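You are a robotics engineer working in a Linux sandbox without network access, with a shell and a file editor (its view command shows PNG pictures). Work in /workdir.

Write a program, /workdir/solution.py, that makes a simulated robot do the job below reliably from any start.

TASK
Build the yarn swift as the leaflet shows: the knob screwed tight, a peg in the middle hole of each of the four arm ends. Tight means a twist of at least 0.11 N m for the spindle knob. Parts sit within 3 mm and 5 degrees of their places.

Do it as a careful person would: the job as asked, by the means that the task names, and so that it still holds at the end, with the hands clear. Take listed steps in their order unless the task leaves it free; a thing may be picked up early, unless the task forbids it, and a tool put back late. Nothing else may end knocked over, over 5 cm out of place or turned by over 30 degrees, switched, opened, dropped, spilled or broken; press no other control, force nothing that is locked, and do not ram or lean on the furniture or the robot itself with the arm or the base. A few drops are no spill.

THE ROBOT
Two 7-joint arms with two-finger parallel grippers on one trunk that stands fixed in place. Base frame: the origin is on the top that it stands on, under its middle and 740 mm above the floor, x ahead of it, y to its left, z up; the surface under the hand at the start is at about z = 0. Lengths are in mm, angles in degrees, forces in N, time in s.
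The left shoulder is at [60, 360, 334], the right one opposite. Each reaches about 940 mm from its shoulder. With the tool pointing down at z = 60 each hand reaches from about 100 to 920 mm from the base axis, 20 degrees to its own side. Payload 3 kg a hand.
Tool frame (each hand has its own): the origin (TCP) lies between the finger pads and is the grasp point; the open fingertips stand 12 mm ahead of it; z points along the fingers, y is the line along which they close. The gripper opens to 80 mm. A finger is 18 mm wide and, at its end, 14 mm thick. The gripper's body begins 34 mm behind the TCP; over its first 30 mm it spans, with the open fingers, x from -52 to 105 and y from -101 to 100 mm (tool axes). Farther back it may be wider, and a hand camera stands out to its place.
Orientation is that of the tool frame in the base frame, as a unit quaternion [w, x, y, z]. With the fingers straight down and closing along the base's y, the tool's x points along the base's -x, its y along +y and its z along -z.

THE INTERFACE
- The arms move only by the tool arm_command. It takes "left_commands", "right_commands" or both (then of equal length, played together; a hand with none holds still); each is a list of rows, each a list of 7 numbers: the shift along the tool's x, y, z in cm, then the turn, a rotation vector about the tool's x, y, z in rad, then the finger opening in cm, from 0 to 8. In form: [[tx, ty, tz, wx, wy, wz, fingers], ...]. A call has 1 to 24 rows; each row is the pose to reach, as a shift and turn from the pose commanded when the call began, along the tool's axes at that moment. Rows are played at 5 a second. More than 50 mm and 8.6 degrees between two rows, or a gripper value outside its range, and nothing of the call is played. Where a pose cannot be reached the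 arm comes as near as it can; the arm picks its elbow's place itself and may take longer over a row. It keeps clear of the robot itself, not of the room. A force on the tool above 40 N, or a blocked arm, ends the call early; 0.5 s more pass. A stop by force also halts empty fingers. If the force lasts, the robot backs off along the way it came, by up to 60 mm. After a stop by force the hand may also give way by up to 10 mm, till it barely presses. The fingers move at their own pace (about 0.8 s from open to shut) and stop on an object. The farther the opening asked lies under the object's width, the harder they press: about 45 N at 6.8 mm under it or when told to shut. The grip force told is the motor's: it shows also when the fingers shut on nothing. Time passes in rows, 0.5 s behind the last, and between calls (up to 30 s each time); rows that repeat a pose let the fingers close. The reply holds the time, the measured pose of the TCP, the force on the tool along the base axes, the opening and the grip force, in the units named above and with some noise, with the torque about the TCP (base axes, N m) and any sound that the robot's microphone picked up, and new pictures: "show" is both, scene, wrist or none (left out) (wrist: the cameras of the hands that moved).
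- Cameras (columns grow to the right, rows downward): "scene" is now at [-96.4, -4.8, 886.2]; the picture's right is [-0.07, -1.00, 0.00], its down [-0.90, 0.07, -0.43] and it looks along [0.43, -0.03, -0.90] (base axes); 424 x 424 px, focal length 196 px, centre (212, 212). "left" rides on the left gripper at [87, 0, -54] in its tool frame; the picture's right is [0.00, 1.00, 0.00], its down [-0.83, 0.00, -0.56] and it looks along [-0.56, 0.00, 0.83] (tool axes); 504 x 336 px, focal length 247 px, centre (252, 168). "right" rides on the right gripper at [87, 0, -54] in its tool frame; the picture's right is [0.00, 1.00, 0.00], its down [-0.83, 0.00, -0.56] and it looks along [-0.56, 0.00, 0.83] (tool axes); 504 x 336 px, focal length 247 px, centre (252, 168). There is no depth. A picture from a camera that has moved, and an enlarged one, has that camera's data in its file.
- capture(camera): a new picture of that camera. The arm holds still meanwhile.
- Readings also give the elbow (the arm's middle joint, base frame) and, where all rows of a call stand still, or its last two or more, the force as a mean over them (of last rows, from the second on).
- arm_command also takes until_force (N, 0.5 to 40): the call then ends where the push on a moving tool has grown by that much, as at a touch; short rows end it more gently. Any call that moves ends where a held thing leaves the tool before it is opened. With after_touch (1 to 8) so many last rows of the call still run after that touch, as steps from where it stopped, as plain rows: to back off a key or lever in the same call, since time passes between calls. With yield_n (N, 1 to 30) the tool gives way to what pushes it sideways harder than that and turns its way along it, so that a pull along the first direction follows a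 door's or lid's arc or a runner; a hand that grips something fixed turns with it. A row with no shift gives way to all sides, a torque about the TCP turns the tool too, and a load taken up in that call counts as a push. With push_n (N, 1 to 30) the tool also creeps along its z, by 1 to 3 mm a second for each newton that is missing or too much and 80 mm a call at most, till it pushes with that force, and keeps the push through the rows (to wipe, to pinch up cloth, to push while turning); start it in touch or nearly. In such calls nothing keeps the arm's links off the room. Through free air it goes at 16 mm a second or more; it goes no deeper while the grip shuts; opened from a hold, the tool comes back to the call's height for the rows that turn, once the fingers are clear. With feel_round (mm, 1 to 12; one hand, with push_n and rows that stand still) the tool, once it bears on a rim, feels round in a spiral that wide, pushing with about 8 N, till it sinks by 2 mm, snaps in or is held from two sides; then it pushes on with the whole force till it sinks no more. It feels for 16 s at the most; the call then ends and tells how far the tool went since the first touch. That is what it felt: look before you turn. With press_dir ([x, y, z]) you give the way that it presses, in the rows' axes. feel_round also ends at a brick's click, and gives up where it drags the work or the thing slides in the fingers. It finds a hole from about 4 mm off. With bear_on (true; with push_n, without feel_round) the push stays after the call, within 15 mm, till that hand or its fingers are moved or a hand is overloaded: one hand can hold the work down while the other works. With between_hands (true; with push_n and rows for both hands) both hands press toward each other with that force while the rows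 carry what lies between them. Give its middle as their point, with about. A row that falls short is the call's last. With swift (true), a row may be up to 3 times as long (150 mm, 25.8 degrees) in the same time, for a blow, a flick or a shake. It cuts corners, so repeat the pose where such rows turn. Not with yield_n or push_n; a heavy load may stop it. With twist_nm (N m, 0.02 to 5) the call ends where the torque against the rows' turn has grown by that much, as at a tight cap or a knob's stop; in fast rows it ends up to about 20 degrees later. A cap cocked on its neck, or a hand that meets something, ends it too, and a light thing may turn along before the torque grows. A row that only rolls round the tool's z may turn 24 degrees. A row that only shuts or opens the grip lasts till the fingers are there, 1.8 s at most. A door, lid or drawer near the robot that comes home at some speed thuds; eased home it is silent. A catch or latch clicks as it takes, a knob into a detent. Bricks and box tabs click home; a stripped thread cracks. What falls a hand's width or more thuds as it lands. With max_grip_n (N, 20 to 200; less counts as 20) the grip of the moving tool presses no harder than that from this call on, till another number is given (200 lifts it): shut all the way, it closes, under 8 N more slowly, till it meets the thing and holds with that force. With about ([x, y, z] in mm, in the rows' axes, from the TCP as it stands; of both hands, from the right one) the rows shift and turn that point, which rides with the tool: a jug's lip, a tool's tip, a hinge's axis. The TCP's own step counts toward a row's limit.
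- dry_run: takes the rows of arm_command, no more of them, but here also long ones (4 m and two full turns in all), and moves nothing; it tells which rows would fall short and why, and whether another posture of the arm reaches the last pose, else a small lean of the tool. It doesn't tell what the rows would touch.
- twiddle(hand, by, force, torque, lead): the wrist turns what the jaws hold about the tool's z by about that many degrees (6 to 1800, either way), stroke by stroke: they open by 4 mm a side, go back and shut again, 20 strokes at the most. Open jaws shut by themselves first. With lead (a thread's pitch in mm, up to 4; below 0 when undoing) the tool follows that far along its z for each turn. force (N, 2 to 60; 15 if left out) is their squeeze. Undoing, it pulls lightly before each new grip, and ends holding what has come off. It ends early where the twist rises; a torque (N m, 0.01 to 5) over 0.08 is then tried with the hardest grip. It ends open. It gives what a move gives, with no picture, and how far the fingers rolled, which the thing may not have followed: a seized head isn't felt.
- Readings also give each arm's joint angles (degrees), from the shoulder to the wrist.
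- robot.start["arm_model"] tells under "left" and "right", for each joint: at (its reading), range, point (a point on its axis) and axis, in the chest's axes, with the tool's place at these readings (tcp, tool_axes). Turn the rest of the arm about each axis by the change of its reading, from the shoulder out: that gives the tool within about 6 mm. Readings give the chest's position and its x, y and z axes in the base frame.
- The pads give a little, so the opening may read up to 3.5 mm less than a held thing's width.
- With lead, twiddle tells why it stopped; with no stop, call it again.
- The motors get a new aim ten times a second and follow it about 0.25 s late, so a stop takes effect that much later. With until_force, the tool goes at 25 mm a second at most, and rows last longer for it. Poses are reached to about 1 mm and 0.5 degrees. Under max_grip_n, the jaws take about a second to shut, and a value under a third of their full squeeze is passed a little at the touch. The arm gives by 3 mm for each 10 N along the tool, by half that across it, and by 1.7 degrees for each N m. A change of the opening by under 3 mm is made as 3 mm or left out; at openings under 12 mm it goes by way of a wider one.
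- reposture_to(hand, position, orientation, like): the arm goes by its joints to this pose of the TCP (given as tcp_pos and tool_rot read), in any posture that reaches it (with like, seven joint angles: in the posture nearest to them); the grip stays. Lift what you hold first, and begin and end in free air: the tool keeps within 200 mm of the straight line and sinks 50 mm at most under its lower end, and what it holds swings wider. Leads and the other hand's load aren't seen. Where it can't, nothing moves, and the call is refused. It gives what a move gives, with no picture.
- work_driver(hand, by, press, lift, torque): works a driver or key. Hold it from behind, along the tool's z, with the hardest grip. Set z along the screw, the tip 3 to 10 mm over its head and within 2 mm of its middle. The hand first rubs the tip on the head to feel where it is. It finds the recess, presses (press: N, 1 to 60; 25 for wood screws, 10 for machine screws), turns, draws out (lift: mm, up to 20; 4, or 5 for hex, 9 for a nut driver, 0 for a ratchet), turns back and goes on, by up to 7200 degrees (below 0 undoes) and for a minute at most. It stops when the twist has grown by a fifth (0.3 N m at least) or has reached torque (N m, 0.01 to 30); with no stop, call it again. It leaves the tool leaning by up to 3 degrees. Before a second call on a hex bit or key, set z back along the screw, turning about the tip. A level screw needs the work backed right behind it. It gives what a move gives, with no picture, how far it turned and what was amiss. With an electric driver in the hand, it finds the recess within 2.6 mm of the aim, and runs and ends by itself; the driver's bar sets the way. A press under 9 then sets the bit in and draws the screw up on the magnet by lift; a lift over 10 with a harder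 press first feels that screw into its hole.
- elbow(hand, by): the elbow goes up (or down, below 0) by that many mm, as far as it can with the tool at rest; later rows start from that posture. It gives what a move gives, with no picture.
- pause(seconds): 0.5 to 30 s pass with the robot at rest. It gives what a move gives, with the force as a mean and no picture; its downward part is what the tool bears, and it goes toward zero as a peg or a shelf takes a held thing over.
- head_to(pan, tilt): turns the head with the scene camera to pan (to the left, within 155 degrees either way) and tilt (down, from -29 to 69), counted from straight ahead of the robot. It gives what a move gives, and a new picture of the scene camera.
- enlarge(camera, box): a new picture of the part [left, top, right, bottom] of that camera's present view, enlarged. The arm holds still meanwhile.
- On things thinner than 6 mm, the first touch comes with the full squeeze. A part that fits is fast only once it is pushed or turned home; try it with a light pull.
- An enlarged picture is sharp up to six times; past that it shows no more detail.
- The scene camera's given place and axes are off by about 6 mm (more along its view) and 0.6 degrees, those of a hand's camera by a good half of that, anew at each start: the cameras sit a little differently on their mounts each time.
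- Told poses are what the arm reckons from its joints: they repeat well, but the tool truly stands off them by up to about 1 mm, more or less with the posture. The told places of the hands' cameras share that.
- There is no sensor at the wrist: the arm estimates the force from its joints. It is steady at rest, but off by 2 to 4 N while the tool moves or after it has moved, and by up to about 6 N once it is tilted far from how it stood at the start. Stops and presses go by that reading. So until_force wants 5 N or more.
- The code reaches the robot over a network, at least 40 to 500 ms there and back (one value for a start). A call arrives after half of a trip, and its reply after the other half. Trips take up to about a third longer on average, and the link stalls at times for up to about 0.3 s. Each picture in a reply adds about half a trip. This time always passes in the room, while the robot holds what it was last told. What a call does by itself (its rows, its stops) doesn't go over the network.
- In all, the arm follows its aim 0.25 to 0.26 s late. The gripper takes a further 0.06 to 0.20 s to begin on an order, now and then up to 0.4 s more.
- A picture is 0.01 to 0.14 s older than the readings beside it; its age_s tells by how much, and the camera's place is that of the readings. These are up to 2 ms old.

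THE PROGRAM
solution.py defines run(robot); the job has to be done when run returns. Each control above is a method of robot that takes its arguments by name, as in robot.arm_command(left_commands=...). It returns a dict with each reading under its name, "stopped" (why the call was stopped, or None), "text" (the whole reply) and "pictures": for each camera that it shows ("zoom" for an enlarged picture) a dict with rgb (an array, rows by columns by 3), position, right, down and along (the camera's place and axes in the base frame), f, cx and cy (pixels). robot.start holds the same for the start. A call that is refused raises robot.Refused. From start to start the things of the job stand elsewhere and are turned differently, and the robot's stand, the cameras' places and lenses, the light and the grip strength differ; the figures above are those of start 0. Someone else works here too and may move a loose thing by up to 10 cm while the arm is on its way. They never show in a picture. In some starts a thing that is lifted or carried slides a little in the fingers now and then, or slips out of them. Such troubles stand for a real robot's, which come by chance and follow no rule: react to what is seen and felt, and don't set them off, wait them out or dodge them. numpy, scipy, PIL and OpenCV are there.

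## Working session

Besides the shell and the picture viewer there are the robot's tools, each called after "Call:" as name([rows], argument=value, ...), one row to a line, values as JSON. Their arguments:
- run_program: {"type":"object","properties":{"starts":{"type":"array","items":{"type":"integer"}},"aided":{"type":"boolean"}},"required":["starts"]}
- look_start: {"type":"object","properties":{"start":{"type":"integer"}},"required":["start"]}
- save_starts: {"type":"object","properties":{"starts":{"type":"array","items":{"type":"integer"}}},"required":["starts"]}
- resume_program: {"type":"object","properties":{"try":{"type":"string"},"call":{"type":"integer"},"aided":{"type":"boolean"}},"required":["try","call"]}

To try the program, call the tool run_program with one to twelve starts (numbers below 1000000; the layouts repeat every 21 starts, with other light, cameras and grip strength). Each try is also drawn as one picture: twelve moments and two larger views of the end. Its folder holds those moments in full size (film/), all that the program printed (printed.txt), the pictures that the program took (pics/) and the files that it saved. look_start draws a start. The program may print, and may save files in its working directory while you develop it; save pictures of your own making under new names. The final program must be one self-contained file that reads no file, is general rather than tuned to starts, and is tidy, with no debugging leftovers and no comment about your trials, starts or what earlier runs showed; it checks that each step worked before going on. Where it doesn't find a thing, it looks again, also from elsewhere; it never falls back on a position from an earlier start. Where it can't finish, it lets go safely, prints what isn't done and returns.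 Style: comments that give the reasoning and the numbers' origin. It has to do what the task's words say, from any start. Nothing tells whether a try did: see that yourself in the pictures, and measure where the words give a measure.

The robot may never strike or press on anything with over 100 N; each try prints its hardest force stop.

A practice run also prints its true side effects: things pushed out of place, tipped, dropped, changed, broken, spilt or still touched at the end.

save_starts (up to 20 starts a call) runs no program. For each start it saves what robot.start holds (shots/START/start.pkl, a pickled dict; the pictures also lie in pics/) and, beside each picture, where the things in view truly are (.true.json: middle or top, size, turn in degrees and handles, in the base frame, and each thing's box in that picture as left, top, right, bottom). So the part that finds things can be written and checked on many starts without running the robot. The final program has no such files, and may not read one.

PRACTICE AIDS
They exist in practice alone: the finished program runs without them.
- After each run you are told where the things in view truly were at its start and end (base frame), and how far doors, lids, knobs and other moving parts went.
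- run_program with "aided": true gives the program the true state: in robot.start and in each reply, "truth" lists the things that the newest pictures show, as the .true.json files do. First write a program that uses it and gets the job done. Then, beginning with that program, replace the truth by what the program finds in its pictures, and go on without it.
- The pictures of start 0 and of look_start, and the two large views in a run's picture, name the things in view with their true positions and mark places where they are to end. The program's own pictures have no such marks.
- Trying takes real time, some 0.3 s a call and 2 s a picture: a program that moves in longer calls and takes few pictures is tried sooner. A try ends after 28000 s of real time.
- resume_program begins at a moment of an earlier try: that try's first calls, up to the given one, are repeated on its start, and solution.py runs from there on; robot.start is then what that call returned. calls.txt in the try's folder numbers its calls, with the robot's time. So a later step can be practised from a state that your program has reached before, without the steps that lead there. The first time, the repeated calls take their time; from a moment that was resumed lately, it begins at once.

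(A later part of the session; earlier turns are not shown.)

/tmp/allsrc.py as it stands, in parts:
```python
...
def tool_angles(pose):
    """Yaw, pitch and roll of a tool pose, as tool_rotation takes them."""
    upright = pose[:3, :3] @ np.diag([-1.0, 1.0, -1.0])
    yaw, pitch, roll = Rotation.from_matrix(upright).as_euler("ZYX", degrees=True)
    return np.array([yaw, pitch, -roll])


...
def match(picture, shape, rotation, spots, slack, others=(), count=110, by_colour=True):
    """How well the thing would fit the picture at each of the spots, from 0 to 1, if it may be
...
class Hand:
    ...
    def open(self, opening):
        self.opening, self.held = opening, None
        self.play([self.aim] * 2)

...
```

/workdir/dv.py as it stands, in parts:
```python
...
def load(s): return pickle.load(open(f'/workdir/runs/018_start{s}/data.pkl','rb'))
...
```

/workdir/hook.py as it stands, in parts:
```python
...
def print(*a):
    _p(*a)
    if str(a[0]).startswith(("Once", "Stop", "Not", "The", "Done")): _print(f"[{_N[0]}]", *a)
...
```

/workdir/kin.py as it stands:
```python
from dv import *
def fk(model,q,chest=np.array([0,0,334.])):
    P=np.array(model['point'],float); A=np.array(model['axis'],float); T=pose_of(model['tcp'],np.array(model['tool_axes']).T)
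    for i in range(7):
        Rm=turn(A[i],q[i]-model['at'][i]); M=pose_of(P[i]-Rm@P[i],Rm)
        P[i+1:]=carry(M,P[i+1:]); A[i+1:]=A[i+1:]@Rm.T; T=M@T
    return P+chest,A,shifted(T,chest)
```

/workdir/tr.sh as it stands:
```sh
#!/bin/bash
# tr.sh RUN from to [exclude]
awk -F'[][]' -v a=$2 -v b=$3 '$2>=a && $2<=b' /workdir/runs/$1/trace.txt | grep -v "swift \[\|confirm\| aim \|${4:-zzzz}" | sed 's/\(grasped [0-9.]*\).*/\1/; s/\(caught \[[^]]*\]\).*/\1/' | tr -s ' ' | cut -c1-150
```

Call:
run_program(starts=[63,64,65,66,67,68,69,70,71,72,84,85])

```text
start 63: the program ran to its end; ended at 1103 s after 768 calls; force stops 0; side effects: none; picture: runs/037_start63/film.png
truly, at the start (base frame, mm): cross foot middle [410.0, -315.0, 22.0], turned 90.0 degrees; swift spacer middle [515.0, -230.0, 31.0], turned 90.0 degrees; swift arm middle [620.0, -256.0, 20.0], turned 90.0 degrees; nylon washer middle [515.0, -310.0, 15.0], turned 90.0 degrees; swift arm middle [620.0, 216.0, 20.0], turned 90.0 degrees; nylon washer middle [407.0, -56.0, 15.0], turned -30.0 degrees; yarn peg middle [415.0, 286.0, 66.0], turned 90.0 degrees; yarn peg middle [415.0, 344.0, 66.0], turned 90.0 degrees; spindle knob middle [515.0, 280.0, 22.0], turned 90.0 degrees; swift foot with spindle middle [515.0, -20.0, 67.0], turned 90.0 degrees; grey project board middle [515.0, -20.0, 16.0], turned 90.0 degrees
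truly, at the end (base frame, mm): cross foot middle [516.0, -20.0, 22.0], turned -179.0 degrees; swift spacer middle [516.0, -20.0, 53.0], turned 150.0 degrees; swift arm middle [516.0, -20.0, 90.0], turned 136.0 degrees; nylon washer middle [516.0, -20.0, 103.0], turned 151.0 degrees; swift arm middle [516.0, -20.0, 90.0], turned 46.0 degrees; yarn peg middle [627.0, -127.0, 133.0], turned 46.0 degrees; yarn peg middle [409.0, -132.0, 133.0], turned 14.0 degrees; yarn peg middle [623.0, 92.0, 133.0], turned 46.0 degrees; yarn peg middle [404.0, 88.0, 133.0], turned 46.0 degrees; spindle knob middle [516.0, -20.0, 119.0], turned 54.0 degrees; orange t-shirt middle [339.0, 569.0, 31.0], its own corners (two of the hem, then the upper outer ends) [[327.0, 601.0, 9.0], [320.0, 575.0, 1.0], [252.0, 511.0, 1.0], [438.0, 596.0, 2.0]], the middle of its top edge [355.0, 525.0, 2.0], 22% lying open
[583] The knob holds against 0.29 N m.
[768] The swift is built.
calls 768 cpu 70

start 64: the program ran to its end; ended at 1331 s after 847 calls; force stops 0; side effects: none; picture: runs/037_start64/film.png
truly, at the start (base frame, mm): cross foot middle [410.0, -365.0, 22.0], turned 90.0 degrees; swift spacer middle [515.0, -280.0, 31.0], turned 90.0 degrees; swift arm middle [651.0, -310.0, 20.0], turned 75.0 degrees; nylon washer middle [515.0, -360.0, 15.0], turned 90.0 degrees; swift arm middle [620.0, 166.0, 20.0], turned 90.0 degrees; nylon washer middle [377.0, -107.0, 15.0], turned 89.0 degrees; yarn peg middle [415.0, 120.0, 66.0], turned 90.0 degrees; yarn peg middle [415.0, 178.0, 66.0], turned 90.0 degrees; yarn peg middle [415.0, 236.0, 66.0], turned 90.0 degrees; yarn peg middle [415.0, 294.0, 66.0], turned 90.0 degrees; spindle knob middle [353.0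, 222.0, 12.0], turned -62.0 degrees; swift foot with spindle middle [515.0, -70.0, 67.0], turned 90.0 degrees; grey project board middle [515.0, -70.0, 16.0], turned 90.0 degrees; orange t-shirt middle [339.0, 519.0, 31.0], its own corners (two of the hem, then the upper outer ends) [[327.0, 551.0, 9.0], [320.0, 525.0, 1.0], [252.0, 461.0, 1.0], [438.0, 546.0, 2.0]], the middle of its top edge [355.0, 475.0, 2.0], 22% lying open; yarn swift leaflet middle [199.0, -67.0, 133.0], turned 87.0 degrees
truly, at the end (base frame, mm): cross foot middle [515.0, -71.0, 22.0], turned -180.0 degrees; swift spacer middle [515.0, -71.0, 53.0], turned 28.0 degrees; swift arm middle [515.0, -71.0, 90.0], turned -44.0 degrees; nylon washer middle [515.0, -71.0, 103.0], turned 150.0 degrees; swift arm middle [515.0, -71.0, 90.0], turned 45.0 degrees; yarn peg middle [626.0, -178.0, 133.0], turned 76.0 degrees; yarn peg middle [406.0, -181.0, 133.0], turned -14.0 degrees; yarn peg middle [624.0, 40.0, 133.0], turned 77.0 degrees; yarn peg middle [404.0, 37.0, 133.0], turned 44.0 degrees; spindle knob middle [515.0, -71.0, 119.0], turned -1.0 degrees; orange t-shirt middle [339.0, 519.0, 31.0], its own corners (two of the hem, then the upper outer ends) [[327.0, 551.0, 9.0], [320.0, 525.0, 1.0], [252.0, 461.0, 1.0], [438.0, 546.0, 2.0]], the middle of its top edge [355.0, 475.0, 2.0], 22% lying open
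[82] Once more: the knob is not where it was.
[650] The knob holds against 0.29 N m.
[847] The swift is built.
calls 847 cpu 88

start 65: the program ran to its end; ended at 1161 s after 782 calls; force stops 0; side effects: none; picture: runs/037_start65/film.png
truly, at the start (base frame, mm): cross foot middle [410.0, -315.0, 22.0], turned 90.0 degrees; swift spacer middle [515.0, -230.0, 31.0], turned 90.0 degrees; swift arm middle [601.0, -375.0, 20.0], turned 83.0 degrees; nylon washer middle [515.0, -310.0, 15.0], turned 90.0 degrees; swift arm middle [620.0, 216.0, 20.0], turned 90.0 degrees; nylon washer middle [294.0, 239.0, 4.0], turned -50.0 degrees; yarn peg middle [415.0, 170.0, 66.0], turned 90.0 degrees; yarn peg middle [415.0, 228.0, 66.0], turned 90.0 degrees; yarn peg middle [415.0, 286.0, 66.0], turned 90.0 degrees; yarn peg middle [415.0, 344.0, 66.0], turned 90.0 degrees; spindle knob middle [474.0, 273.0, 22.0], turned 5.0 degrees; swift foot with spindle middle [515.0, -20.0, 67.0], turned 90.0 degrees; grey project board middle [515.0, -20.0, 16.0], turned 90.0 degrees; orange t-shirt middle [338.0, 569.0, 31.0], its own corners (two of the hem, then the upper outer ends) [[327.0, 601.0, 9.0], [320.0, 575.0, 1.0], [252.0, 511.0, 1.0], [438.0, 597.0, 2.0]], the middle of its top edge [355.0, 526.0, 2.0], 22% lying open
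truly, at the end (base frame, mm): cross foot middle [516.0, -20.0, 22.0], turned -180.0 degrees; swift spacer middle [516.0, -20.0, 53.0], turned 31.0 degrees; swift arm middle [516.0, -20.0, 90.0], turned 136.0 degrees; swift arm middle [516.0, -20.0, 90.0], turned 45.0 degrees; nylon washer middle [516.0, -20.0, 103.0], turned -18.0 degrees; yarn peg middle [627.0, -128.0, 133.0], turned 46.0 degrees; yarn peg middle [406.0, -130.0, 133.0], turned 15.0 degrees; yarn peg middle [625.0, 90.0, 133.0], turned 44.0 degrees; yarn peg middle [405.0, 88.0, 133.0], turned 45.0 degrees; spindle knob middle [516.0, -20.0, 119.0], turned -107.0 degrees; orange t-shirt middle [338.0, 569.0, 31.0], its own corners (two of the hem, then the upper outer ends) [[327.0, 601.0, 9.0], [320.0, 575.0, 1.0], [252.0, 511.0, 1.0], [438.0, 597.0, 2.0]], the middle of its top edge [355.0, 526.0, 2.0], 22% lying open
[611] The knob holds against 0.36 N m.
[782] The swift is built.
calls 782 cpu 71

start 66: the program ran to its end; ended at 1150 s after 790 calls; force stops 0; side effects: none; picture: runs/037_start66/film.png
truly, at the start (base frame, mm): 
truly, at the end (base frame, mm): cross foot middle [516.0, -20.0, 22.0], turned -179.0 degrees; swift spacer middle [516.0, -19.0, 53.0], turned 150.0 degrees; swift arm middle [516.0, -19.0, 90.0], turned 137.0 degrees; nylon washer middle [516.0, -20.0, 103.0], turned 151.0 degrees; swift arm middle [516.0, -20.0, 90.0], turned 47.0 degrees; yarn peg middle [629.0, -125.0, 133.0], turned 46.0 degrees; yarn peg middle [410.0, -133.0, 133.0], turned 16.0 degrees; yarn peg middle [621.0, 93.0, 133.0], turned 16.0 degrees; yarn peg middle [402.0, 86.0, 133.0], turned 47.0 degrees; spindle knob middle [516.0, -20.0, 119.0],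 turned 54.0 degrees; orange t-shirt middle [339.0, 569.0, 31.0], its own corners (two of the hem, then the upper outer ends) [[327.0, 601.0, 9.0], [320.0, 575.0, 1.0], [252.0, 511.0, 1.0], [438.0, 596.0, 2.0]], the middle of its top edge [355.0, 525.0, 2.0], 22% lying open
[602] The knob holds against 0.50 N m.
[790] The swift is built.
calls 790 cpu 74

start 67: the program ran to its end; ended at 1137 s after 775 calls; force stops 0; side effects: none; picture: runs/037_start67/film.png
truly, at the start (base frame, mm): cross foot middle [410.0, -315.0, 22.0], turned 90.0 degrees; swift spacer middle [515.0, -230.0, 31.0], turned 90.0 degrees; swift arm middle [627.0, -354.0, 20.0], turned 76.0 degrees; nylon washer middle [515.0, -310.0, 15.0], turned 90.0 degrees; swift arm middle [620.0, 216.0, 20.0], turned 90.0 degrees; nylon washer middle [324.0, 155.0, 4.0], turned 0.0 degrees; yarn peg middle [415.0, 170.0, 66.0], turned 90.0 degrees; yarn peg middle [415.0, 228.0, 66.0], turned 90.0 degrees; yarn peg middle [415.0, 286.0, 66.0], turned 90.0 degrees; yarn peg middle [415.0, 344.0, 66.0], turned 90.0 degrees; spindle knob middle [515.0, 280.0, 22.0], turned 90.0 degrees; swift foot with spindle middle [515.0, -20.0, 67.0], turned 90.0 degrees; grey project board middle [515.0, -20.0, 16.0], turned 90.0 degrees; yarn swift leaflet middle [180.0, -1.0, 133.0], turned 92.0 degrees
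truly, at the end (base frame, mm): cross foot middle [516.0, -20.0, 22.0], turned -180.0 degrees; swift spacer middle [516.0, -20.0, 53.0], turned 150.0 degrees; swift arm middle [516.0, -20.0, 90.0], turned 135.0 degrees; nylon washer middle [516.0, -20.0, 103.0], turned 149.0 degrees; swift arm middle [516.0, -20.0, 90.0], turned 45.0 degrees; yarn peg middle [626.0, -129.0, 133.0], turned 44.0 degrees; yarn peg middle [406.0, -129.0, 133.0], turned 15.0 degrees; yarn peg middle [626.0, 90.0, 133.0], turned 16.0 degrees; yarn peg middle [406.0, 89.0, 133.0], turned 46.0 degrees; spindle knob middle [516.0, -20.0, 119.0], turned 54.0 degrees; orange t-shirt middle [339.0, 569.0, 31.0], its own corners (two of the hem, then the upper outer ends) [[327.0, 601.0, 9.0], [320.0, 575.0, 1.0], [252.0, 511.0, 1.0], [438.0, 596.0, 2.0]], the middle of its top edge [355.0, 525.0, 2.0], 22% lying open
[599] The knob holds against 0.39 N m.
[775] The swift is built.
calls 775 cpu 69

start 68: the program ran to its end; ended at 1106 s after 747 calls; force stops 0; side effects: none; picture: runs/037_start68/film.png
truly, at the start (base frame, mm): cross foot middle [410.0, -315.0, 22.0], turned 90.0 degrees; swift spacer middle [515.0, -230.0, 31.0], turned 90.0 degrees; swift arm middle [645.0, -274.0, 20.0], turned 80.0 degrees; nylon washer middle [515.0, -310.0, 15.0], turned 90.0 degrees; swift arm middle [620.0, 216.0, 20.0], turned 90.0 degrees; nylon washer middle [319.0, -105.0, 4.0], turned -86.0 degrees; yarn peg middle [415.0, 286.0, 66.0], turned 90.0 degrees; yarn peg middle [415.0, 344.0, 66.0], turned 90.0 degrees; spindle knob middle [515.0, 280.0, 22.0], turned 90.0 degrees; swift foot with spindle middle [515.0, -20.0, 67.0], turned 90.0 degrees; grey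 project board middle [515.0, -20.0, 16.0], turned 90.0 degrees; yarn swift leaflet middle [164.0, -28.0, 133.0], turned 88.0 degrees
truly, at the end (base frame, mm): cross foot middle [514.0, -20.0, 22.0], turned 1.0 degrees; swift spacer middle [514.0, -19.0, 53.0], turned 32.0 degrees; swift arm middle [514.0, -19.0, 90.0], turned 135.0 degrees; nylon washer middle [514.0, -20.0, 103.0], turned 150.0 degrees; swift arm middle [514.0, -19.0, 90.0], turned 45.0 degrees; yarn peg middle [624.0, -129.0, 133.0], turned 75.0 degrees; yarn peg middle [405.0, -129.0, 133.0], turned 15.0 degrees; yarn peg middle [623.0, 91.0, 133.0], turned 13.0 degrees; yarn peg middle [404.0, 90.0, 133.0], turned 44.0 degrees; spindle knob middle [514.0, -20.0, 119.0], turned 59.0 degrees; orange t-shirt middle [339.0, 569.0, 31.0], its own corners (two of the hem, then the upper outer ends) [[327.0, 601.0, 9.0], [320.0, 575.0, 1.0], [252.0, 511.0, 1.0], [438.0, 596.0, 2.0]], the middle of its top edge [355.0, 525.0, 2.0], 22% lying open
[50] Once more: the cross foot has moved.
[343] Once more: the washer slipped out of the fingers.
[561] The knob holds against 0.33 N m.
[747] The swift is built.
calls 747 cpu 73

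start 69: the program ran to its end; ended at 1152 s after 769 calls; force stops 0; side effects: none; picture: runs/037_start69/film.png
truly, at the start (base frame, mm): cross foot middle [410.0, -315.0, 22.0], turned 90.0 degrees; swift spacer middle [515.0, -230.0, 31.0], turned 90.0 degrees; swift arm middle [662.0, -204.0, 20.0], turned -81.0 degrees; nylon washer middle [515.0, -310.0, 15.0], turned 90.0 degrees; swift arm middle [620.0, 216.0, 20.0], turned 90.0 degrees; nylon washer middle [286.0, 413.0, 4.0], turned -173.0 degrees; yarn peg middle [415.0, 170.0, 66.0], turned 90.0 degrees; yarn peg middle [415.0, 228.0, 66.0], turned 90.0 degrees; yarn peg middle [415.0, 286.0, 66.0], turned 90.0 degrees; yarn peg middle [415.0, 344.0, 66.0], turned 90.0 degrees; spindle knob middle [515.0, 280.0, 22.0], turned 90.0 degrees; swift foot with spindle middle [515.0, -20.0, 67.0], turned 90.0 degrees; grey project board middle [515.0, -20.0, 16.0], turned 90.0 degrees; orange t-shirt middle [339.0, 569.0, 31.0], its own corners (two of the hem, then the upper outer ends) [[327.0, 601.0, 9.0], [320.0, 575.0, 1.0], [252.0, 511.0, 1.0], [438.0, 596.0, 2.0]], the middle of its top edge [355.0, 525.0, 2.0], 22% lying open
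truly, at the end (base frame, mm): cross foot middle [515.0, -20.0, 22.0], turned -180.0 degrees; swift spacer middle [516.0, -20.0, 53.0], turned 31.0 degrees; swift arm middle [516.0, -21.0, 90.0], turned 137.0 degrees; swift arm middle [515.0, -21.0, 90.0], turned 47.0 degrees; nylon washer middle [515.0, -20.0, 103.0], turned 158.0 degrees; yarn peg middle [629.0, -127.0, 133.0], turned 47.0 degrees; yarn peg middle [409.0, -133.0, 133.0], turned 17.0 degrees; yarn peg middle [622.0, 92.0, 133.0], turned 15.0 degrees; yarn peg middle [403.0, 86.0, 133.0], turned 46.0 degrees; spindle knob middle [516.0, -20.0, 119.0], turned 60.0 degrees; orange t-shirt middle [339.0, 569.0, 31.0], its own corners (two of the hem, then the upper outer ends) [[327.0, 601.0, 9.0], [320.0, 575.0, 1.0], [252.0, 511.0, 1.0], [438.0, 596.0, 2.0]], the middle of its top edge [355.0, 525.0, 2.0], 22% lying open
[564] The knob holds against 0.30 N m.
[596] Once more: the peg has moved.
[769] The swift is built.
calls 769 cpu 77

start 70: the program ran to its end; ended at 1126 s after 716 calls; force stops 0; side effects: none; picture: runs/037_start70/film.png
truly, at the start (base frame, mm): cross foot middle [410.0, -315.0, 22.0], turned 90.0 degrees; swift spacer middle [515.0, -230.0, 31.0], turned 90.0 degrees; swift arm middle [573.0, -312.0, 20.0], turned 87.0 degrees; nylon washer middle [515.0, -310.0, 15.0], turned 90.0 degrees; swift arm middle [620.0, 216.0, 20.0], turned 90.0 degrees; nylon washer middle [374.0, 68.0, 15.0], turned -98.0 degrees; yarn peg middle [415.0, 344.0, 66.0], turned 90.0 degrees; swift foot with spindle middle [515.0, -20.0, 67.0], turned 90.0 degrees; grey project board middle [515.0, -20.0, 16.0], turned 90.0 degrees
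truly, at the end (base frame, mm): cross foot middle [515.0, -21.0, 22.0], turned -179.0 degrees; swift spacer middle [515.0, -20.0, 53.0], turned 151.0 degrees; swift arm middle [515.0, -21.0, 90.0], turned 136.0 degrees; nylon washer middle [515.0, -20.0, 103.0], turned 151.0 degrees; swift arm middle [515.0, -21.0, 90.0], turned 46.0 degrees; yarn peg middle [628.0, -128.0, 133.0], turned 49.0 degrees; yarn peg middle [408.0, -132.0, 133.0], turned 15.0 degrees; yarn peg middle [623.0, 91.0, 133.0], turned 52.0 degrees; yarn peg middle [403.0, 86.0, 133.0], turned 45.0 degrees; spindle knob middle [515.0, -21.0, 119.0], turned 112.0 degrees; orange t-shirt middle [339.0, 569.0, 31.0], its own corners (two of the hem, then the upper outer ends) [[327.0, 601.0, 9.0], [320.0, 575.0, 1.0], [252.0, 511.0, 1.0], [438.0, 596.0, 2.0]], the middle of its top edge [355.0, 525.0, 2.0], 22% lying open
[361] Once more: the knob slipped out of the fingers.
[533] The knob holds against 0.28 N m.
[716] The swift is built.
calls 716 cpu 72

start 71: the program ran to its end; ended at 1323 s after 768 calls; force stops 0; side effects: none; picture: runs/037_start71/film.png
truly, at the start (base frame, mm): cross foot middle [410.0, -265.0, 22.0], turned 90.0 degrees; swift spacer middle [515.0, -180.0, 31.0], turned 90.0 degrees; swift arm middle [592.0, -300.0, 20.0], turned 95.0 degrees; nylon washer middle [515.0, -260.0, 15.0], turned 90.0 degrees; swift arm middle [620.0, 266.0, 20.0], turned 90.0 degrees; nylon washer middle [362.0, 474.0, 13.0], turned -114.0 degrees; yarn peg middle [415.0, 220.0, 66.0], turned 90.0 degrees; yarn peg middle [415.0, 278.0, 66.0], turned 90.0 degrees; yarn peg middle [415.0, 336.0, 66.0], turned 90.0 degrees; yarn peg middle [415.0, 394.0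, 66.0], turned 90.0 degrees; spindle knob middle [515.0, 330.0, 22.0], turned 90.0 degrees; swift foot with spindle middle [515.0, 30.0, 67.0], turned 90.0 degrees; grey project board middle [515.0, 30.0, 16.0], turned 90.0 degrees; orange t-shirt middle [338.0, 619.0, 31.0], its own corners (two of the hem, then the upper outer ends) [[327.0, 651.0, 9.0], [320.0, 625.0, 1.0], [252.0, 561.0, 1.0], [438.0, 647.0, 2.0]], the middle of its top edge [355.0, 576.0, 2.0], 22% lying open
truly, at the end (base frame, mm): cross foot middle [515.0, 30.0, 22.0], turned 180.0 degrees; swift spacer middle [516.0, 30.0, 53.0], turned 3.0 degrees; swift arm middle [515.0, 30.0, 90.0], turned 135.0 degrees; swift arm middle [515.0, 30.0, 90.0], turned 45.0 degrees; nylon washer middle [515.0, 30.0, 103.0], turned -174.0 degrees; yarn peg middle [626.0, -79.0, 133.0], turned 44.0 degrees; yarn peg middle [406.0, -80.0, 133.0], turned 46.0 degrees; yarn peg middle [625.0, 140.0, 133.0], turned 42.0 degrees; yarn peg middle [405.0, 139.0, 133.0], turned 45.0 degrees; spindle knob middle [516.0, 30.0, 119.0], turned 29.0 degrees; orange t-shirt middle [338.0, 619.0, 31.0], its own corners (two of the hem, then the upper outer ends) [[327.0, 651.0, 9.0], [320.0, 625.0, 1.0], [252.0, 561.0, 1.0], [438.0, 647.0, 2.0]], the middle of its top edge [355.0, 576.0, 2.0], 22% lying open
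[346] Once more: the knob has moved.
[580] The knob holds against 0.35 N m.
[768] The swift is built.
calls 768 cpu 88

start 72: the program ran to its end; ended at 1154 s after 734 calls; force stops 0; side effects: none; picture: runs/037_start72/film.png
truly, at the start (base frame, mm): cross foot middle [410.0, -315.0, 22.0], turned 90.0 degrees; swift spacer middle [515.0, -230.0, 31.0], turned 90.0 degrees; swift arm middle [620.0, -256.0, 20.0], turned 90.0 degrees; nylon washer middle [515.0, -310.0, 15.0], turned 90.0 degrees; swift arm middle [620.0, 216.0, 20.0], turned 90.0 degrees; nylon washer middle [437.0, 17.0, 15.0], turned -168.0 degrees; yarn peg middle [415.0, 170.0, 66.0], turned 90.0 degrees; yarn peg middle [415.0, 228.0, 66.0], turned 90.0 degrees; yarn peg middle [415.0, 286.0, 66.0], turned 90.0 degrees; yarn peg middle [415.0, 344.0, 66.0], turned 90.0 degrees; spindle knob middle [515.0, 280.0, 22.0], turned 90.0 degrees; swift foot with spindle middle [515.0, -20.0, 67.0], turned 90.0 degrees; grey project board middle [515.0, -20.0, 16.0], turned 90.0 degrees; yarn swift leaflet middle [195.0, -5.0, 133.0], turned 85.0 degrees
truly, at the end (base frame, mm): cross foot middle [515.0, -19.0, 22.0], turned -180.0 degrees; swift spacer middle [515.0, -19.0, 53.0], turned 30.0 degrees; swift arm middle [515.0, -20.0, 90.0], turned 136.0 degrees; nylon washer middle [515.0, -20.0, 103.0], turned 151.0 degrees; swift arm middle [515.0, -20.0, 90.0], turned 46.0 degrees; yarn peg middle [627.0, -127.0, 133.0], turned 48.0 degrees; yarn peg middle [408.0, -132.0, 133.0], turned 16.0 degrees; yarn peg middle [622.0, 92.0, 133.0], turned 46.0 degrees; yarn peg middle [403.0, 87.0, 133.0], turned 45.0 degrees; spindle knob middle [515.0, -20.0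, 119.0], turned 54.0 degrees; orange t-shirt middle [339.0, 569.0, 31.0], its own corners (two of the hem, then the upper outer ends) [[327.0, 601.0, 9.0], [320.0, 575.0, 1.0], [252.0, 511.0, 1.0], [438.0, 596.0, 2.0]], the middle of its top edge [355.0, 525.0, 2.0], 22% lying open
[557] The knob holds against 0.28 N m.
[734] The swift is built.
calls 734 cpu 66

start 84: the program ran to its end; ended at 1092 s after 759 calls; force stops 0; side effects: none; picture: runs/037_start84/film.png
truly, at the start (base frame, mm): cross foot middle [410.0, -315.0, 22.0], turned 90.0 degrees; swift spacer middle [515.0, -230.0, 31.0], turned 90.0 degrees; swift arm middle [620.0, -256.0, 20.0], turned 90.0 degrees; nylon washer middle [515.0, -310.0, 15.0], turned 90.0 degrees; swift arm middle [620.0, 216.0, 20.0], turned 90.0 degrees; nylon washer middle [407.0, -56.0, 15.0], turned -30.0 degrees; yarn peg middle [415.0, 170.0, 66.0], turned 90.0 degrees; yarn peg middle [415.0, 228.0, 66.0], turned 90.0 degrees; yarn peg middle [415.0, 286.0, 66.0], turned 90.0 degrees; yarn peg middle [415.0, 344.0, 66.0], turned 90.0 degrees; spindle knob middle [515.0, 280.0, 22.0], turned 90.0 degrees; swift foot with spindle middle [515.0, -20.0, 67.0], turned 90.0 degrees; grey project board middle [515.0, -20.0, 16.0], turned 90.0 degrees; yarn swift leaflet middle [208.0, -31.0, 133.0], turned 80.0 degrees
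truly, at the end (base frame, mm): cross foot middle [515.0, -20.0, 22.0], turned 180.0 degrees; swift spacer middle [516.0, -20.0, 53.0], turned 152.0 degrees; swift arm middle [516.0, -19.0, 90.0], turned 136.0 degrees; swift arm middle [516.0, -19.0, 90.0], turned 45.0 degrees; nylon washer middle [516.0, -20.0, 103.0], turned -59.0 degrees; yarn peg middle [627.0, -127.0, 133.0], turned 46.0 degrees; yarn peg middle [405.0, -128.0, 133.0], turned 14.0 degrees; yarn peg middle [626.0, 90.0, 133.0], turned 16.0 degrees; yarn peg middle [404.0, 88.0, 133.0], turned 45.0 degrees; spindle knob middle [515.0, -20.0, 119.0], turned 54.0 degrees; orange t-shirt middle [339.0, 569.0, 31.0], its own corners (two of the hem, then the upper outer ends) [[327.0, 601.0, 9.0], [320.0, 575.0, 1.0], [252.0, 511.0, 1.0], [438.0, 596.0, 2.0]], the middle of its top edge [355.0, 525.0, 2.0], 22% lying open
[568] The knob holds against 0.42 N m.
[759] The swift is built.
calls 759 cpu 80

start 85: the program ran to its end; ended at 1384 s after 832 calls; force stops 0; side effects: none; picture: runs/037_start85/film.png
truly, at the start (base frame, mm): cross foot middle [410.0, -365.0, 22.0], turned 90.0 degrees; swift spacer middle [515.0, -280.0, 31.0], turned 90.0 degrees; swift arm middle [651.0, -310.0, 20.0], turned 75.0 degrees; swift arm middle [620.0, 166.0, 20.0], turned 90.0 degrees; nylon washer middle [377.0, -107.0, 15.0], turned 89.0 degrees; yarn peg middle [415.0, 120.0, 66.0], turned 90.0 degrees; yarn peg middle [415.0, 178.0, 66.0], turned 90.0 degrees; yarn peg middle [415.0, 236.0, 66.0], turned 90.0 degrees; yarn peg middle [415.0, 294.0, 66.0], turned 90.0 degrees; spindle knob middle [353.0, 222.0, 12.0], turned -62.0 degrees; swift foot with spindle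 middle [515.0, -70.0, 67.0], turned 90.0 degrees; grey project board middle [515.0, -70.0, 16.0], turned 90.0 degrees; orange t-shirt middle [339.0, 519.0, 31.0], its own corners (two of the hem, then the upper outer ends) [[327.0, 551.0, 9.0], [320.0, 525.0, 1.0], [252.0, 461.0, 1.0], [438.0, 546.0, 2.0]], the middle of its top edge [355.0, 475.0, 2.0], 22% lying open
truly, at the end (base frame, mm): cross foot middle [515.0, -71.0, 22.0], turned 180.0 degrees; swift spacer middle [515.0, -71.0, 53.0], turned 141.0 degrees; swift arm middle [515.0, -72.0, 90.0], turned -44.0 degrees; nylon washer middle [515.0, -71.0, 103.0], turned 150.0 degrees; swift arm middle [515.0, -71.0, 90.0], turned 46.0 degrees; yarn peg middle [627.0, -179.0, 133.0], turned 47.0 degrees; yarn peg middle [407.0, -182.0, 133.0], turned -11.0 degrees; yarn peg middle [623.0, 40.0, 133.0], turned 77.0 degrees; yarn peg middle [404.0, 36.0, 133.0], turned 45.0 degrees; spindle knob middle [515.0, -71.0, 119.0], turned 0.0 degrees; orange t-shirt middle [339.0, 519.0, 31.0], its own corners (two of the hem, then the upper outer ends) [[327.0, 551.0, 9.0], [320.0, 525.0, 1.0], [252.0, 461.0, 1.0], [438.0, 546.0, 2.0]], the middle of its top edge [355.0, 475.0, 2.0], 22% lying open
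[83] Once more: the cross foot slipped out of the fingers.
[621] The knob holds against 0.35 N m.
[832] The swift is built.
calls 832 cpu 82
```

```bash
cd /workdir; echo 69; ./tr.sh 037_start69 580 640 "home"; echo 70; ./tr.sh 037_start70 345 400; echo 64; ./tr.sh 037_start64 40 130; echo 71;  ./tr.sh 037_start71 330 390; echo 85; ./tr.sh 037_start85 40 140; echo 68; ./tr.sh 037_start68 38 100
```

```text
69
[583] carried [516.7 -16.2 22. ] yaw 85.0 tilt 0.0 -> [515.2 -20.8 22. ] yaw 89.9 tilt 0.0 goal [514.8 -20.3 22. ] yaw 90.0 tilt 0.0
[590] examine peg [415.3 159.7 65.5] yaw 1.6 tilt 13.2 moved [ 8.1 -7.4 -2.2] lost []
[592] plan left cost 4.2 open 27 pick [415.2 166.3 93.9 -46.6 14.5 9.7] place [ 627.6 -127.6 162.6 -148.5 24. -0. ]
[596] Once more: the peg has moved.
[601] seek peg None
[607] survey lost: []
[613] examine peg [415.1 169.8 65.5] yaw -0.0 tilt 0.0 moved [0.9 0.7 1.3] lost []
[618] plan right cost 1.7 open 27 pick [415.1 169.8 92. 105. 0. -0. ] place [ 626.6 -127.3 160. 61.5 0. 0. ]
[628] grasped 14.8
[632] in hand [ 0.2 0.3 -0. ] [-0.1 -0. -0. ] s 0.99
70
[350] examine knob [480.7 288. 23.2] yaw 40.4 tilt 4.7 moved [-0.6 -0.1 1.7] lost []
[352] plan left cost 2.0 open 45 pick [481.4 288.2 32.1 -34. 35.3 4.1] place [ 515. -20.5 134.9 -102.3 32. 0. ]
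[360] grasped 33.5
[361] Once more: the knob slipped out of the fingers.
[367] seek knob None
[373] survey lost: []
[379] examine knob [481.6 286. 23.1] yaw 3.0 tilt 5.2 moved [ 1.4 -0.5 0.6] lost []
[381] plan left cost 4.1 open 45 pick [480.9 285.7 31.8 5.1 43.2 -2.9] place [ 516. -20.2 134.7 -120.2 48. 0. ]
[390] grasped 33.3
[395] in hand [0.5 0. 0.6] [-2.6 -0.2 2.1] s 0.90
64
[44] survey lost: []
[51] examine washer [ 376.9 -106.8 15. ] yaw 0.1 tilt 0.0 moved [ 0.5 1.2 -0. ] lost ['knob']
[56] plan left cost 2.2 open 50 pick [ 376.9 -106.8 26.8 -29.9 24. 0. ] place [510. 140. 26.8 -30.2 24. 0. ]
[67] grasped 37.0
[71] in hand [ 0.9 -1.1 -0.6] [-0. 0.2 -0. ] s 0.99
[76] put down washer [510.7 140.3 15.6] yaw -0.2 tilt 0.3
[82] Once more: the knob is not where it was.
[89] survey lost: []
[93] examine cross foot [ 410.4 -364.9 22. ] yaw 90.0 tilt 180.0 moved [2.4 3.3 0. ] lost []
[95] plan right cost 5.3 open 46 pick [ 410.3 -399.9 33. -90. 36. -0. ] place [550. -70.6 33. -0.1 36. -0. ]
[105] grasped 33.8
[109] in hand [1. 0.1 0.4] [-0. -0.1 -0.3] s 0.93
71
[330] inserted entry 23 end 2.3 at 2.7 off [0.2 0.2] caught []
[334] sits washer True [ 0.4 0.1 -0.5] tilt 0.8 q 1.00
[340] examine knob [514.3 330.6 21.5] yaw -0.2 tilt 0.0 moved [-0.2 -0. -0.4] lost []
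[342] plan left cost 0.9 open 45 pick [514.3 330.6 29.5 -36.2 16. 0. ] place [514.3 31.3 134. -66.2 16. 0. ]
[346] Once more: the knob has moved.
[351] seek knob None
[357] survey lost: []
[361] examine knob [561.7 381.4 21.5] yaw -0.4 tilt 0.0 moved [-2.7 -0.3 -2.2] lost []
[363] plan left cost 0.3 open 45 pick [561.7 381.4 29.5 -0.4 16. 0. ] place [514.3 31.1 134. -60.2 16. 0. ]
[370] grasped 33.2
[374] in hand [-0. 0.2 -0. ] [-0.2 -0.4 -0.7] s 0.87
[384] inserted entry 6 end 0.0 at 0.3 off [0.4 0.4] caught []
[388] sits knob True [ 0.1 0.3 -0. ] tilt 1.4 q 0.92
[390] sits knob True [0.2 0.3 0.1] tilt 0.7 q 0.91
85
[45] examine washer [ 377.4 -107.8 15. ] yaw 0.0 tilt 0.0 moved [ 0.1 -0.1 0. ] lost []
[47] plan left cost 0.8 open 50 pick [ 377.4 -107.8 27.1 -45. 32. 0. ] place [510. 140. 27.1 -45.1 32. 0. ]
[57] grasped 36.4
[61] in hand [-3.1 0.2 2.5] [-0.2 -4.5 -0.1] s 0.84
[66] put down washer [509.5 139.7 12.6] yaw -0.1 tilt 0.0
[73] examine cross foot [ 409.4 -365.6 22. ] yaw 90.0 tilt 180.0 moved [-1.8 2.5 -0. ] lost []
[75] plan right cost 5.3 open 46 pick [ 409.4 -400.6 33. -90. 36. -0. ] place [550.7 -70.7 33. -0.1 36. -0. ]
[81] grasped 33.8
[83] Once more: the cross foot slipped out of the fingers.
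[89] seek cross foot None
[95] survey lost: []
[99] examine cross foot [ 427.9 -292.4 22. ] yaw 107.8 tilt 180.0 moved [-2. 2. 2.2] lost []
[101] plan right cost 6.2 open 46 pick [ 438.6 -325.7 33. -72.2 36. -0. ] place [549. -70.8 33. -0.1 36. 0. ]
[112] grasped 33.8
[116] in hand [ 1.4 -0.2 -1.2] [-0.3 -0. -0.3] s 0.98
68
[40] cal [array([-0.2, 0.4, 3.2]), array([ 0.9, 1.1, -5.7])] [514.7 -19.9 22. ] yaw 89.9 tilt 0.0 head [ 4.3 10.4 -6.7] lost []
[46] examine cross foot [ 410.1 -315. 22. ] yaw 90.0 tilt 180.0 moved [-2. 0.4 4.3] lost []
[48] plan right cost 8.0 open 46 pick [ 410.1 -350. 33. -90. 36. -0. ] place [549.7 -19.9 33. -0.1 36. -0. ]
[50] Once more: the cross foot has moved.
[56] seek cross foot None
[62] survey lost: []
[66] examine cross foot [ 444.2 -246.9 22. ] yaw 89.6 tilt 180.0 moved [-1.1 0.1 3.4] lost []
[68] plan right cost 5.5 open 46 pick [ 444.4 -211.9 33. 89.6 36. 0. ] place [550. -20.3 33. 0.4 36. 0. ]
[79] grasped 33.8
[83] in hand [ 0.5 0.6 -0.2] [ 0.2 -0.1 -0. ] s 0.92
```

```bash
cd /workdir && for r in runs/037_*; do echo $r $(grep -c swung $r/trace.txt) swings, $(grep -c carried $r/trace.txt) carries, caught: $(grep -o "caught \[[^]]*\]" $r/trace.txt | grep -v "\[\]" | tr -d "'" | tr '\n' ' '); grep "holds [TF]" $r/trace.txt | cut -c1-110; done; python3 - <<'P'
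import pickle,glob,collections,re
C=collections.Counter()
for f in sorted(glob.glob('runs/037*/log.pkl')):
    for n,l in enumerate(pickle.load(open(f,'rb'))):
        for t in l[2].get('text','').split('\n'):
            if not re.match(r'(left|right)(_| joints allow)|chest|head pan|clock',t): C[re.sub(r'-?[\d.]+','#',t)[:130]]+=1
for k,v in C.most_common(30): print(v,k)
P
```

```text
runs/037_start63 0 swings, 2 carries, caught: caught [89]
[546]   holds False at 2087 [-0.04, 0.02]
[569]   holds False at 2124 [0.21, 0.21, 0.07, 0.19, 0.17, -0.01, 0.04]
[583]   holds True at 2172 [0.28, 0.31]
runs/037_start64 0 swings, 2 carries, caught: caught [53]
[475]   holds False at 288 [0.09, -0.06]
[558]   holds False at 1771 [-0.02, -0.02]
[578]   holds False at 2015 [-0.02, 0.0]
[598]   holds False at 2022 [0.2, 0.17, 0.13, 0.05, -0.01]
[621]   holds False at 2070 [0.19, 0.13, 0.15, 0.18, 0.02, 0.05, -0.07]
[650]   holds True at 2093 [0.2, 0.1, 0.18, 0.18, 0.37, 0.4, 0.26, 0.17, 0.25, 0.44]
runs/037_start65 0 swings, 0 carries, caught:
[458]   holds False at 720 [0.13, 0.1, 0.13, 0.14, 0.08, -0.12]
[528]   holds False at 1838 [0.14, 0.02, 0.16, 0.05, -0.05]
[548]   holds False at 2036 [0.01, 0.12]
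[567]   holds False at 2053 [0.28, 0.14, 0.1, 0.01, -0.07]
[597]   holds False at 2137 [0.22, 0.11, 0.11, 0.14, 0.1, 0.11, 0.1, 0.01, 0.14, 0.09]
[611]   holds True at 2171 [0.29, 0.42]
runs/037_start66 0 swings, 1 carries, caught:
[463]   holds False at 576 [0.17, 0.1, 0.06, 0.04, 0.0]
[540]   holds False at 1923 [0.12, -0.08]
[559]   holds False at 1982 [0.2, 0.06, 0.08, 0.07, 0.01]
[580]   holds False at 2075 [-0.03, 0.01]
[602]   holds True at 2168 [0.55, 0.45]
runs/037_start67 0 swings, 1 carries, caught: caught [90] caught [19]
[397]   holds False at 0 [-0.2, -0.21]
[424]   holds False at 390 [0.04, 0.0]
[459]   holds False at 808 [0.11, 0.17, 0.16, 0.17, 0.03, 0.01]
[533]   holds False at 2004 [0.09, 0.1, 0.08, 0.01]
[569]   holds False at 2129 [0.21, 0.06, 0.2, 0.17, 0.33, 0.31, 0.32, 0.24, 0.22, 0.23]
[583]   holds False at 2164 [-0.04, -0.1]
[599]   holds True at 2169 [0.39, 0.46, 0.3]
runs/037_start68 0 swings, 1 carries, caught:
[561]   holds True at 2087 [0.17, 0.22, 0.18, 0.27, 0.33, 0.38]
runs/037_start69 0 swings, 1 carries, caught: caught [44]
[550]   holds False at 2088 [0.25, 0.24, 0.37, 0.32, 0.23, 0.3, 0.29, 0.21, 0.28, 0.22]
[564]   holds True at 2172 [0.26, 0.34]
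runs/037_start70 0 swings, 1 carries, caught:
[533]   holds True at 2088 [0.33, 0.23]
runs/037_start71 0 swings, 1 carries, caught: caught [20]
[502]   holds False at 1728 [0.13, 0.16, 0.13, 0.09, 0.0, 0.08]
[529]   holds False at 1984 [0.08, -0.02]
[566]   holds False at 2076 [0.14, 0.29, 0.22, 0.2, 0.21, 0.34, 0.31, 0.21, 0.13, 0.23]
[580]   holds True at 2165 [0.35, 0.36]
runs/037_start72 0 swings, 1 carries, caught:
[557]   holds True at 2159 [0.19, 0.17, 0.26, 0.3, 0.3]
runs/037_start84 1 swings, 1 carries, caught:
[552]   holds False at 2087 [0.21, 0.19, 0.21, 0.2, 0.08, 0.23, 0.26, 0.18, 0.13, 0.18]
[568]   holds True at 2171 [0.33, 0.46, 0.49]
runs/037_start85 0 swings, 2 carries, caught:
[577]   holds False at 2015 [0.06, 0.03]
[600]   holds False at 2082 [0.14, 0.1, 0.15, 0.1, 0.07, 0.06, 0.04]
[621]   holds True at 2158 [0.29, 0.25, 0.26, 0.19, 0.37, 0.47]
288 every row is in reach
195 # times; it has an f, cx and cy of its own
32 stopped in row # (left hand): the torque grew by the amount asked; the commanded pose is now the measured one
9 stopped in row # (right hand): the torque grew by the amount asked; the commanded pose is now the measured one
4 left hand out of reach, approached as far as the arm can: row #
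4 right hand out of reach, approached as far as the arm can: row #
3 stopped in row # (left hand): the force on the tool changed by as much as was asked; the commanded pose now lies on the row's line
2 stopped in row # (right hand): the held thing left the tool; the commanded pose is now the measured one
2 stopped in row # (right hand): the force on the tool changed by as much as was asked; the commanded pose now lies on the row's lin
1 right hand would fall short: row #, # (row #: the arm would meet the robot's body; short by # mm and # degrees; another posture of
1 left hand would fall short: row #, # (row #: the arm would meet the robot's body; short by # mm and # degrees; another posture of 
1 stopped in row # (left hand): the held thing left the tool; the commanded pose is now the measured one
1 heard: thud
1 the right forearm leant on something, up to # N
```

```bash
cd /workdir && python3 - <<'P'
import pickle,glob,re
for f in sorted(glob.glob('runs/0[23]*/log.pkl')):
    for n,l in enumerate(pickle.load(open(f,'rb'))):
        for t in l[2].get('text','').split('\n'):
            if 'leant' in t or ('037' in f and ('out of reach' in t or 'would fall' in t)): print(f.split('/')[1],n,l[0],t[:150])
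P
(python3 gr.py 037_start69 037_start64 & python3 gr.py 037_start70; wait) 2>&1 | tail -3
```

```text
028_start1 394 arm_command the right forearm leant on something, up to 11 N
032_start0 802 arm_command the right forearm leant on something, up to 5 N
033_start4 928 arm_command the left forearm leant on something, up to 25 N
033_start4 929 arm_command the left forearm leant on something, up to 25 N
033_start4 930 arm_command the left forearm leant on something, up to 34 N
033_start4 931 arm_command the left forearm leant on something, up to 31 N
033_start4 932 arm_command the left forearm leant on something, up to 32 N
033_start4 933 arm_command the left forearm leant on something, up to 44 N
033_start4 934 arm_command the left forearm leant on something, up to 10 N
033_start4 1055 arm_command the left wrist leant on something, up to 4 N
033_start4 1058 arm_command the left wrist leant on something, up to 46 N
033_start4 1059 arm_command the left wrist leant on something, up to 5 N
033_start4 1078 arm_command the left wrist leant on something, up to 42 N
033_start4 1079 arm_command the left wrist leant on something, up to 6 N
035_start4 57 arm_command the right forearm leant on something, up to 10 N
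035_start4 123 arm_command the right forearm leant on something, up to 11 N
037_start64 344 elbow left hand out of reach, approached as far as the arm can: row 1
037_start64 420 dry_run right hand would fall short: row 3, 4 (row 3: the arm would meet the robot's body; short by 49.0 mm and 50.0 degrees; another posture of the arm reach
037_start64 433 elbow right hand out of reach, approached as far as the arm can: row 1
037_start65 333 dry_run left hand would fall short: row 2, 3 (row 2: the arm would meet the robot's body; short by 18.0 mm and 21.0 degrees; another posture of the arm reache
037_start66 206 elbow right hand out of reach, approached as far as the arm can: row 1
037_start69 739 elbow left hand out of reach, approached as far as the arm can: row 1
037_start70 636 elbow left hand out of reach, approached as far as the arm can: row 1
037_start85 157 elbow right hand out of reach, approached as far as the arm can: row 1
037_start85 232 elbow right hand out of reach, approached as far as the arm can: row 1
037_start85 441 arm_command the right forearm leant on something, up to 8 N
037_start85 822 elbow left hand out of reach, approached as far as the arm can: row 1
```

```bash
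cd /workdir && ./tr.sh 037_start85 425 460; ./tr.sh 028_start1 380 400; python3 - <<'P'
from kin import *
for run,ns in (('037_start85',range(436,446)),('028_start1',range(391,396)),('032_start0',range(800,804)),('037_start64',range(428,436))):
    L=pickle.load(open(f'runs/{run}/log.pkl','rb')); m=L[0][2]['arm_model']['right']; print(run)
    for n in ns:
        r=L[n][2]
        if 'right_elbow' not in r: continue
        P,A,T=fk(m,r['right_joint angles']); print(n,L[n][0][:5],len(L[n][1].get('right_commands',[])),T[:3,3].round(),tool_angles(T).round(),np.round(r['right_joint angles']),'elbow',P[3].round(),'wrist',P[4].round(),'leant' in r['text'], 'Lelbow',np.round(r['left_elbow']))
P
cat runs/037_start85/calls.txt | sed -n 440,443p | cut -c1-200
```

```text
[427] examine knob [353.4 221.8 12.5] yaw 29.0 tilt 16.8 moved [ 3.3 -1.5 2. ] lost []
[431] plan right cost 12.2 open 45 pick [351.3 221.9 22.6 -8.1 -8.8 -1.4] place [516.2 -70. 136.3 53.8 8. 0. ]
[443] grasped 33.1
[447] in hand [0.1 0.7 0. ] [-0.1 0.6 -5.2] s 0.90
[455] inserted entry 6 end 0.0 at 0.6 off [0.7 0.2] caught []
[459] sits knob True [-0.1 -0.2 0.5] tilt 1.6 q 0.91
[381] examine knob [353.2 222.9 12. ] yaw 65.1 tilt 16.4 moved [ 3.6 -1.5 1.5] lost []
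[384] plan right cost 11.1 open 45 pick [351.5 222.9 21.2 29.1 -14.6 7.6] place [515.8 -70. 135.3 84.2 0. 0. ]
[396] grasped 33.1
[400] in hand [ 3. -0.4 -2.5] [-1.1 0.9 -0.3] s 0.88
037_start85
436 arm_c 1 [351. 220.  63.] [-9. -9. -1.] [ 43.  41.  22. 105. -38.  38. 100.] elbow [ 233. -155.  521.] wrist [320. 132. 268.] False Lelbow [ 42. 355. 660.]
437 arm_c 1 [352. 221.  62.] [-9. -9. -1.] [ 43.  42.  22. 104. -38.  38. 100.] elbow [ 233. -154.  520.] wrist [321. 133. 267.] False Lelbow [ 42. 355. 660.]
438 arm_c 1 [351. 220.  63.] [-9. -9. -1.] [ 43.  41.  22. 105. -38.  38. 100.] elbow [ 233. -155.  521.] wrist [320. 132. 268.] False Lelbow [ 42. 355. 660.]
439 arm_c 1 [351. 221.  63.] [-9. -9. -1.] [ 43.  41.  22. 105. -38.  38. 100.] elbow [ 232. -155.  521.] wrist [320. 132. 267.] False Lelbow [ 42. 355. 660.]
440 arm_c 1 [351. 222.  62.] [-9. -9. -1.] [ 43.  42.  22. 104. -38.  38. 100.] elbow [ 232. -154.  520.] wrist [320. 134. 267.] False Lelbow [ 42. 355. 660.]
441 arm_c 2 [350. 223.  23.] [-9. -9. -1.] [ 45.  46.  20. 102. -40.  35. 101.] elbow [ 238. -139.  496.] wrist [322. 135. 228.] True Lelbow [ 42. 355. 660.]
442 arm_c 1 [351. 222.  22.] [-9. -9. -1.] [ 45.  46.  20. 102. -40.  35. 101.] elbow [ 238. -140.  496.] wrist [323. 134. 228.] False Lelbow [ 42. 355. 660.]
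443 arm_c 2 [351. 222.  22.] [-9. -9. -1.] [ 45.  46.  20. 102. -40.  35. 101.] elbow [ 238. -140.  496.] wrist [323. 134. 228.] False Lelbow [ 42. 355. 660.]
444 arm_c 11 [351. 222. 164.] [-9. -9. -1.] [ 39.  31.  28. 106. -31.  46.  94.] elbow [ 210. -188.  568.] wrist [311. 134. 367.] False Lelbow [ 42. 355. 660.]
445 arm_c 12 [539. -39. 164.] [54.  8.  0.] [ -3.  27.  40. 114. -24.  55.  -3.] elbow [ 262. -317.  587.] wrist [500. -82. 382.] False Lelbow [ 42. 355. 660.]
028_start1
391 arm_c 1 [352. 222.  61.] [ 29. -15.   7.] [ 40.  43.  27. 105. -55.  40.  76.] elbow [ 242. -159.  516.] wrist [314. 135. 265.] False Lelbow [ 31. 371. 659.]
392 arm_c 1 [351. 222.  61.] [ 29. -15.   7.] [ 40.  43.  27. 105. -55.  40.  76.] elbow [ 241. -159.  516.] wrist [313. 135. 265.] False Lelbow [ 31. 371. 659.]
393 arm_c 1 [352. 222.  62.] [ 29. -15.   7.] [ 40.  43.  27. 105. -55.  40.  76.] elbow [ 241. -159.  516.] wrist [314. 134. 265.] False Lelbow [ 31. 371. 659.]
394 arm_c 2 [352. 223.  23.] [ 29. -15.   7.] [ 41.  48.  26. 102. -59.  38.  78.] elbow [ 251. -147.  492.] wrist [318. 136. 228.] True Lelbow [ 31. 371. 659.]
395 arm_c 1 [352. 223.  24.] [ 29. -15.   7.] [ 41.  48.  26. 102. -59.  38.  78.] elbow [ 250. -147.  492.] wrist [318. 137. 229.] False Lelbow [ 31. 371. 659.]
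032_start0
800 arm_c 5 [433.  53. 216.] [120.   0.   0.] [-83. -15. 130. 124.  16.  47. -83.] elbow [ 107. -219.  625.] wrist [362.   0. 423.] False Lelbow [ 56. 337. 660.]
801 arm_c 5 [399. 112. 218.] [120.  34.   0.] [-73. -34. 128. 105.  -4.  69. -60.] elbow [  56. -131.  567.] wrist [293. 143. 414.] False Lelbow [ 56. 337. 660.]
802 arm_c 5 [399. 112. 126.] [120.  34.   0.] [-77. -42. 134. 107.   0.  60. -60.] elbow [ 60. -97. 528.] wrist [293. 142. 322.] True Lelbow [ 56. 337. 660.]
803 arm_c 1 [398. 111. 125.] [120.  34.   0.] [-77. -42. 134. 107.   0.  60. -60.] elbow [ 59. -98. 529.] wrist [293. 141. 322.] False Lelbow [ 56. 337. 660.]
037_start64
428 arm_c 2 [346. 223.  17.] [-7. -9.  1.] [ 38.  50.  29. 100. -49.  41. 104.] elbow [ 262. -150.  481.] wrist [326. 142. 226.] False Lelbow [ 16. 392. 656.]
429 arm_c 1 [346. 223.  18.] [-7. -9.  1.] [ 38.  50.  29. 100. -49.  41. 104.] elbow [ 262. -150.  481.] wrist [326. 142. 227.] False Lelbow [ 16. 392. 656.]
430 arm_c 2 [346. 223.  18.] [-7. -9.  1.] [ 38.  50.  29. 100. -49.  41. 104.] elbow [ 262. -150.  481.] wrist [326. 142. 227.] False Lelbow [ 16. 392. 656.]
431 arm_c 11 [348. 222. 160.] [-7. -9.  1.] [ 32.  35.  38. 104. -38.  52.  97.] elbow [ 234. -194.  555.] wrist [316. 141. 367.] False Lelbow [ 16. 392. 656.]
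432 arm_c 12 [537. -42. 159.] [55.  8. -0.] [-14.  33.  52. 114. -34.  58.   2.] elbow [ 284. -349.  572.] wrist [507. -90. 377.] False Lelbow [ 16. 392. 656.]
433 elbow 0 [537. -41. 160.] [55.  8. -0.] [ 13.  23.  22. 115. -14.  52. -11.] elbow [ 240. -286.  596.] wrist [491. -78. 377.] False Lelbow [ 16. 392. 656.]
434 arm_c 1 [535. -43. 154.] [55.  8. -0.] [ 13.  23.  22. 116. -14.  52. -10.] elbow [ 242. -286.  595.] wrist [490. -79. 371.] False Lelbow [ 16. 392. 656.]
435 arm_c 1 [535. -42. 154.] [55.  8. -0.] [ 13.  23.  22. 116. -14.  52. -10.] elbow [ 242. -286.  595.] wrist [490. -79. 372.] False Lelbow [ 16. 392. 656.]
440 720.5 s arm_command
441 722.9 s arm_command
442 723.9 s arm_command
443 725.5 s arm_command
```

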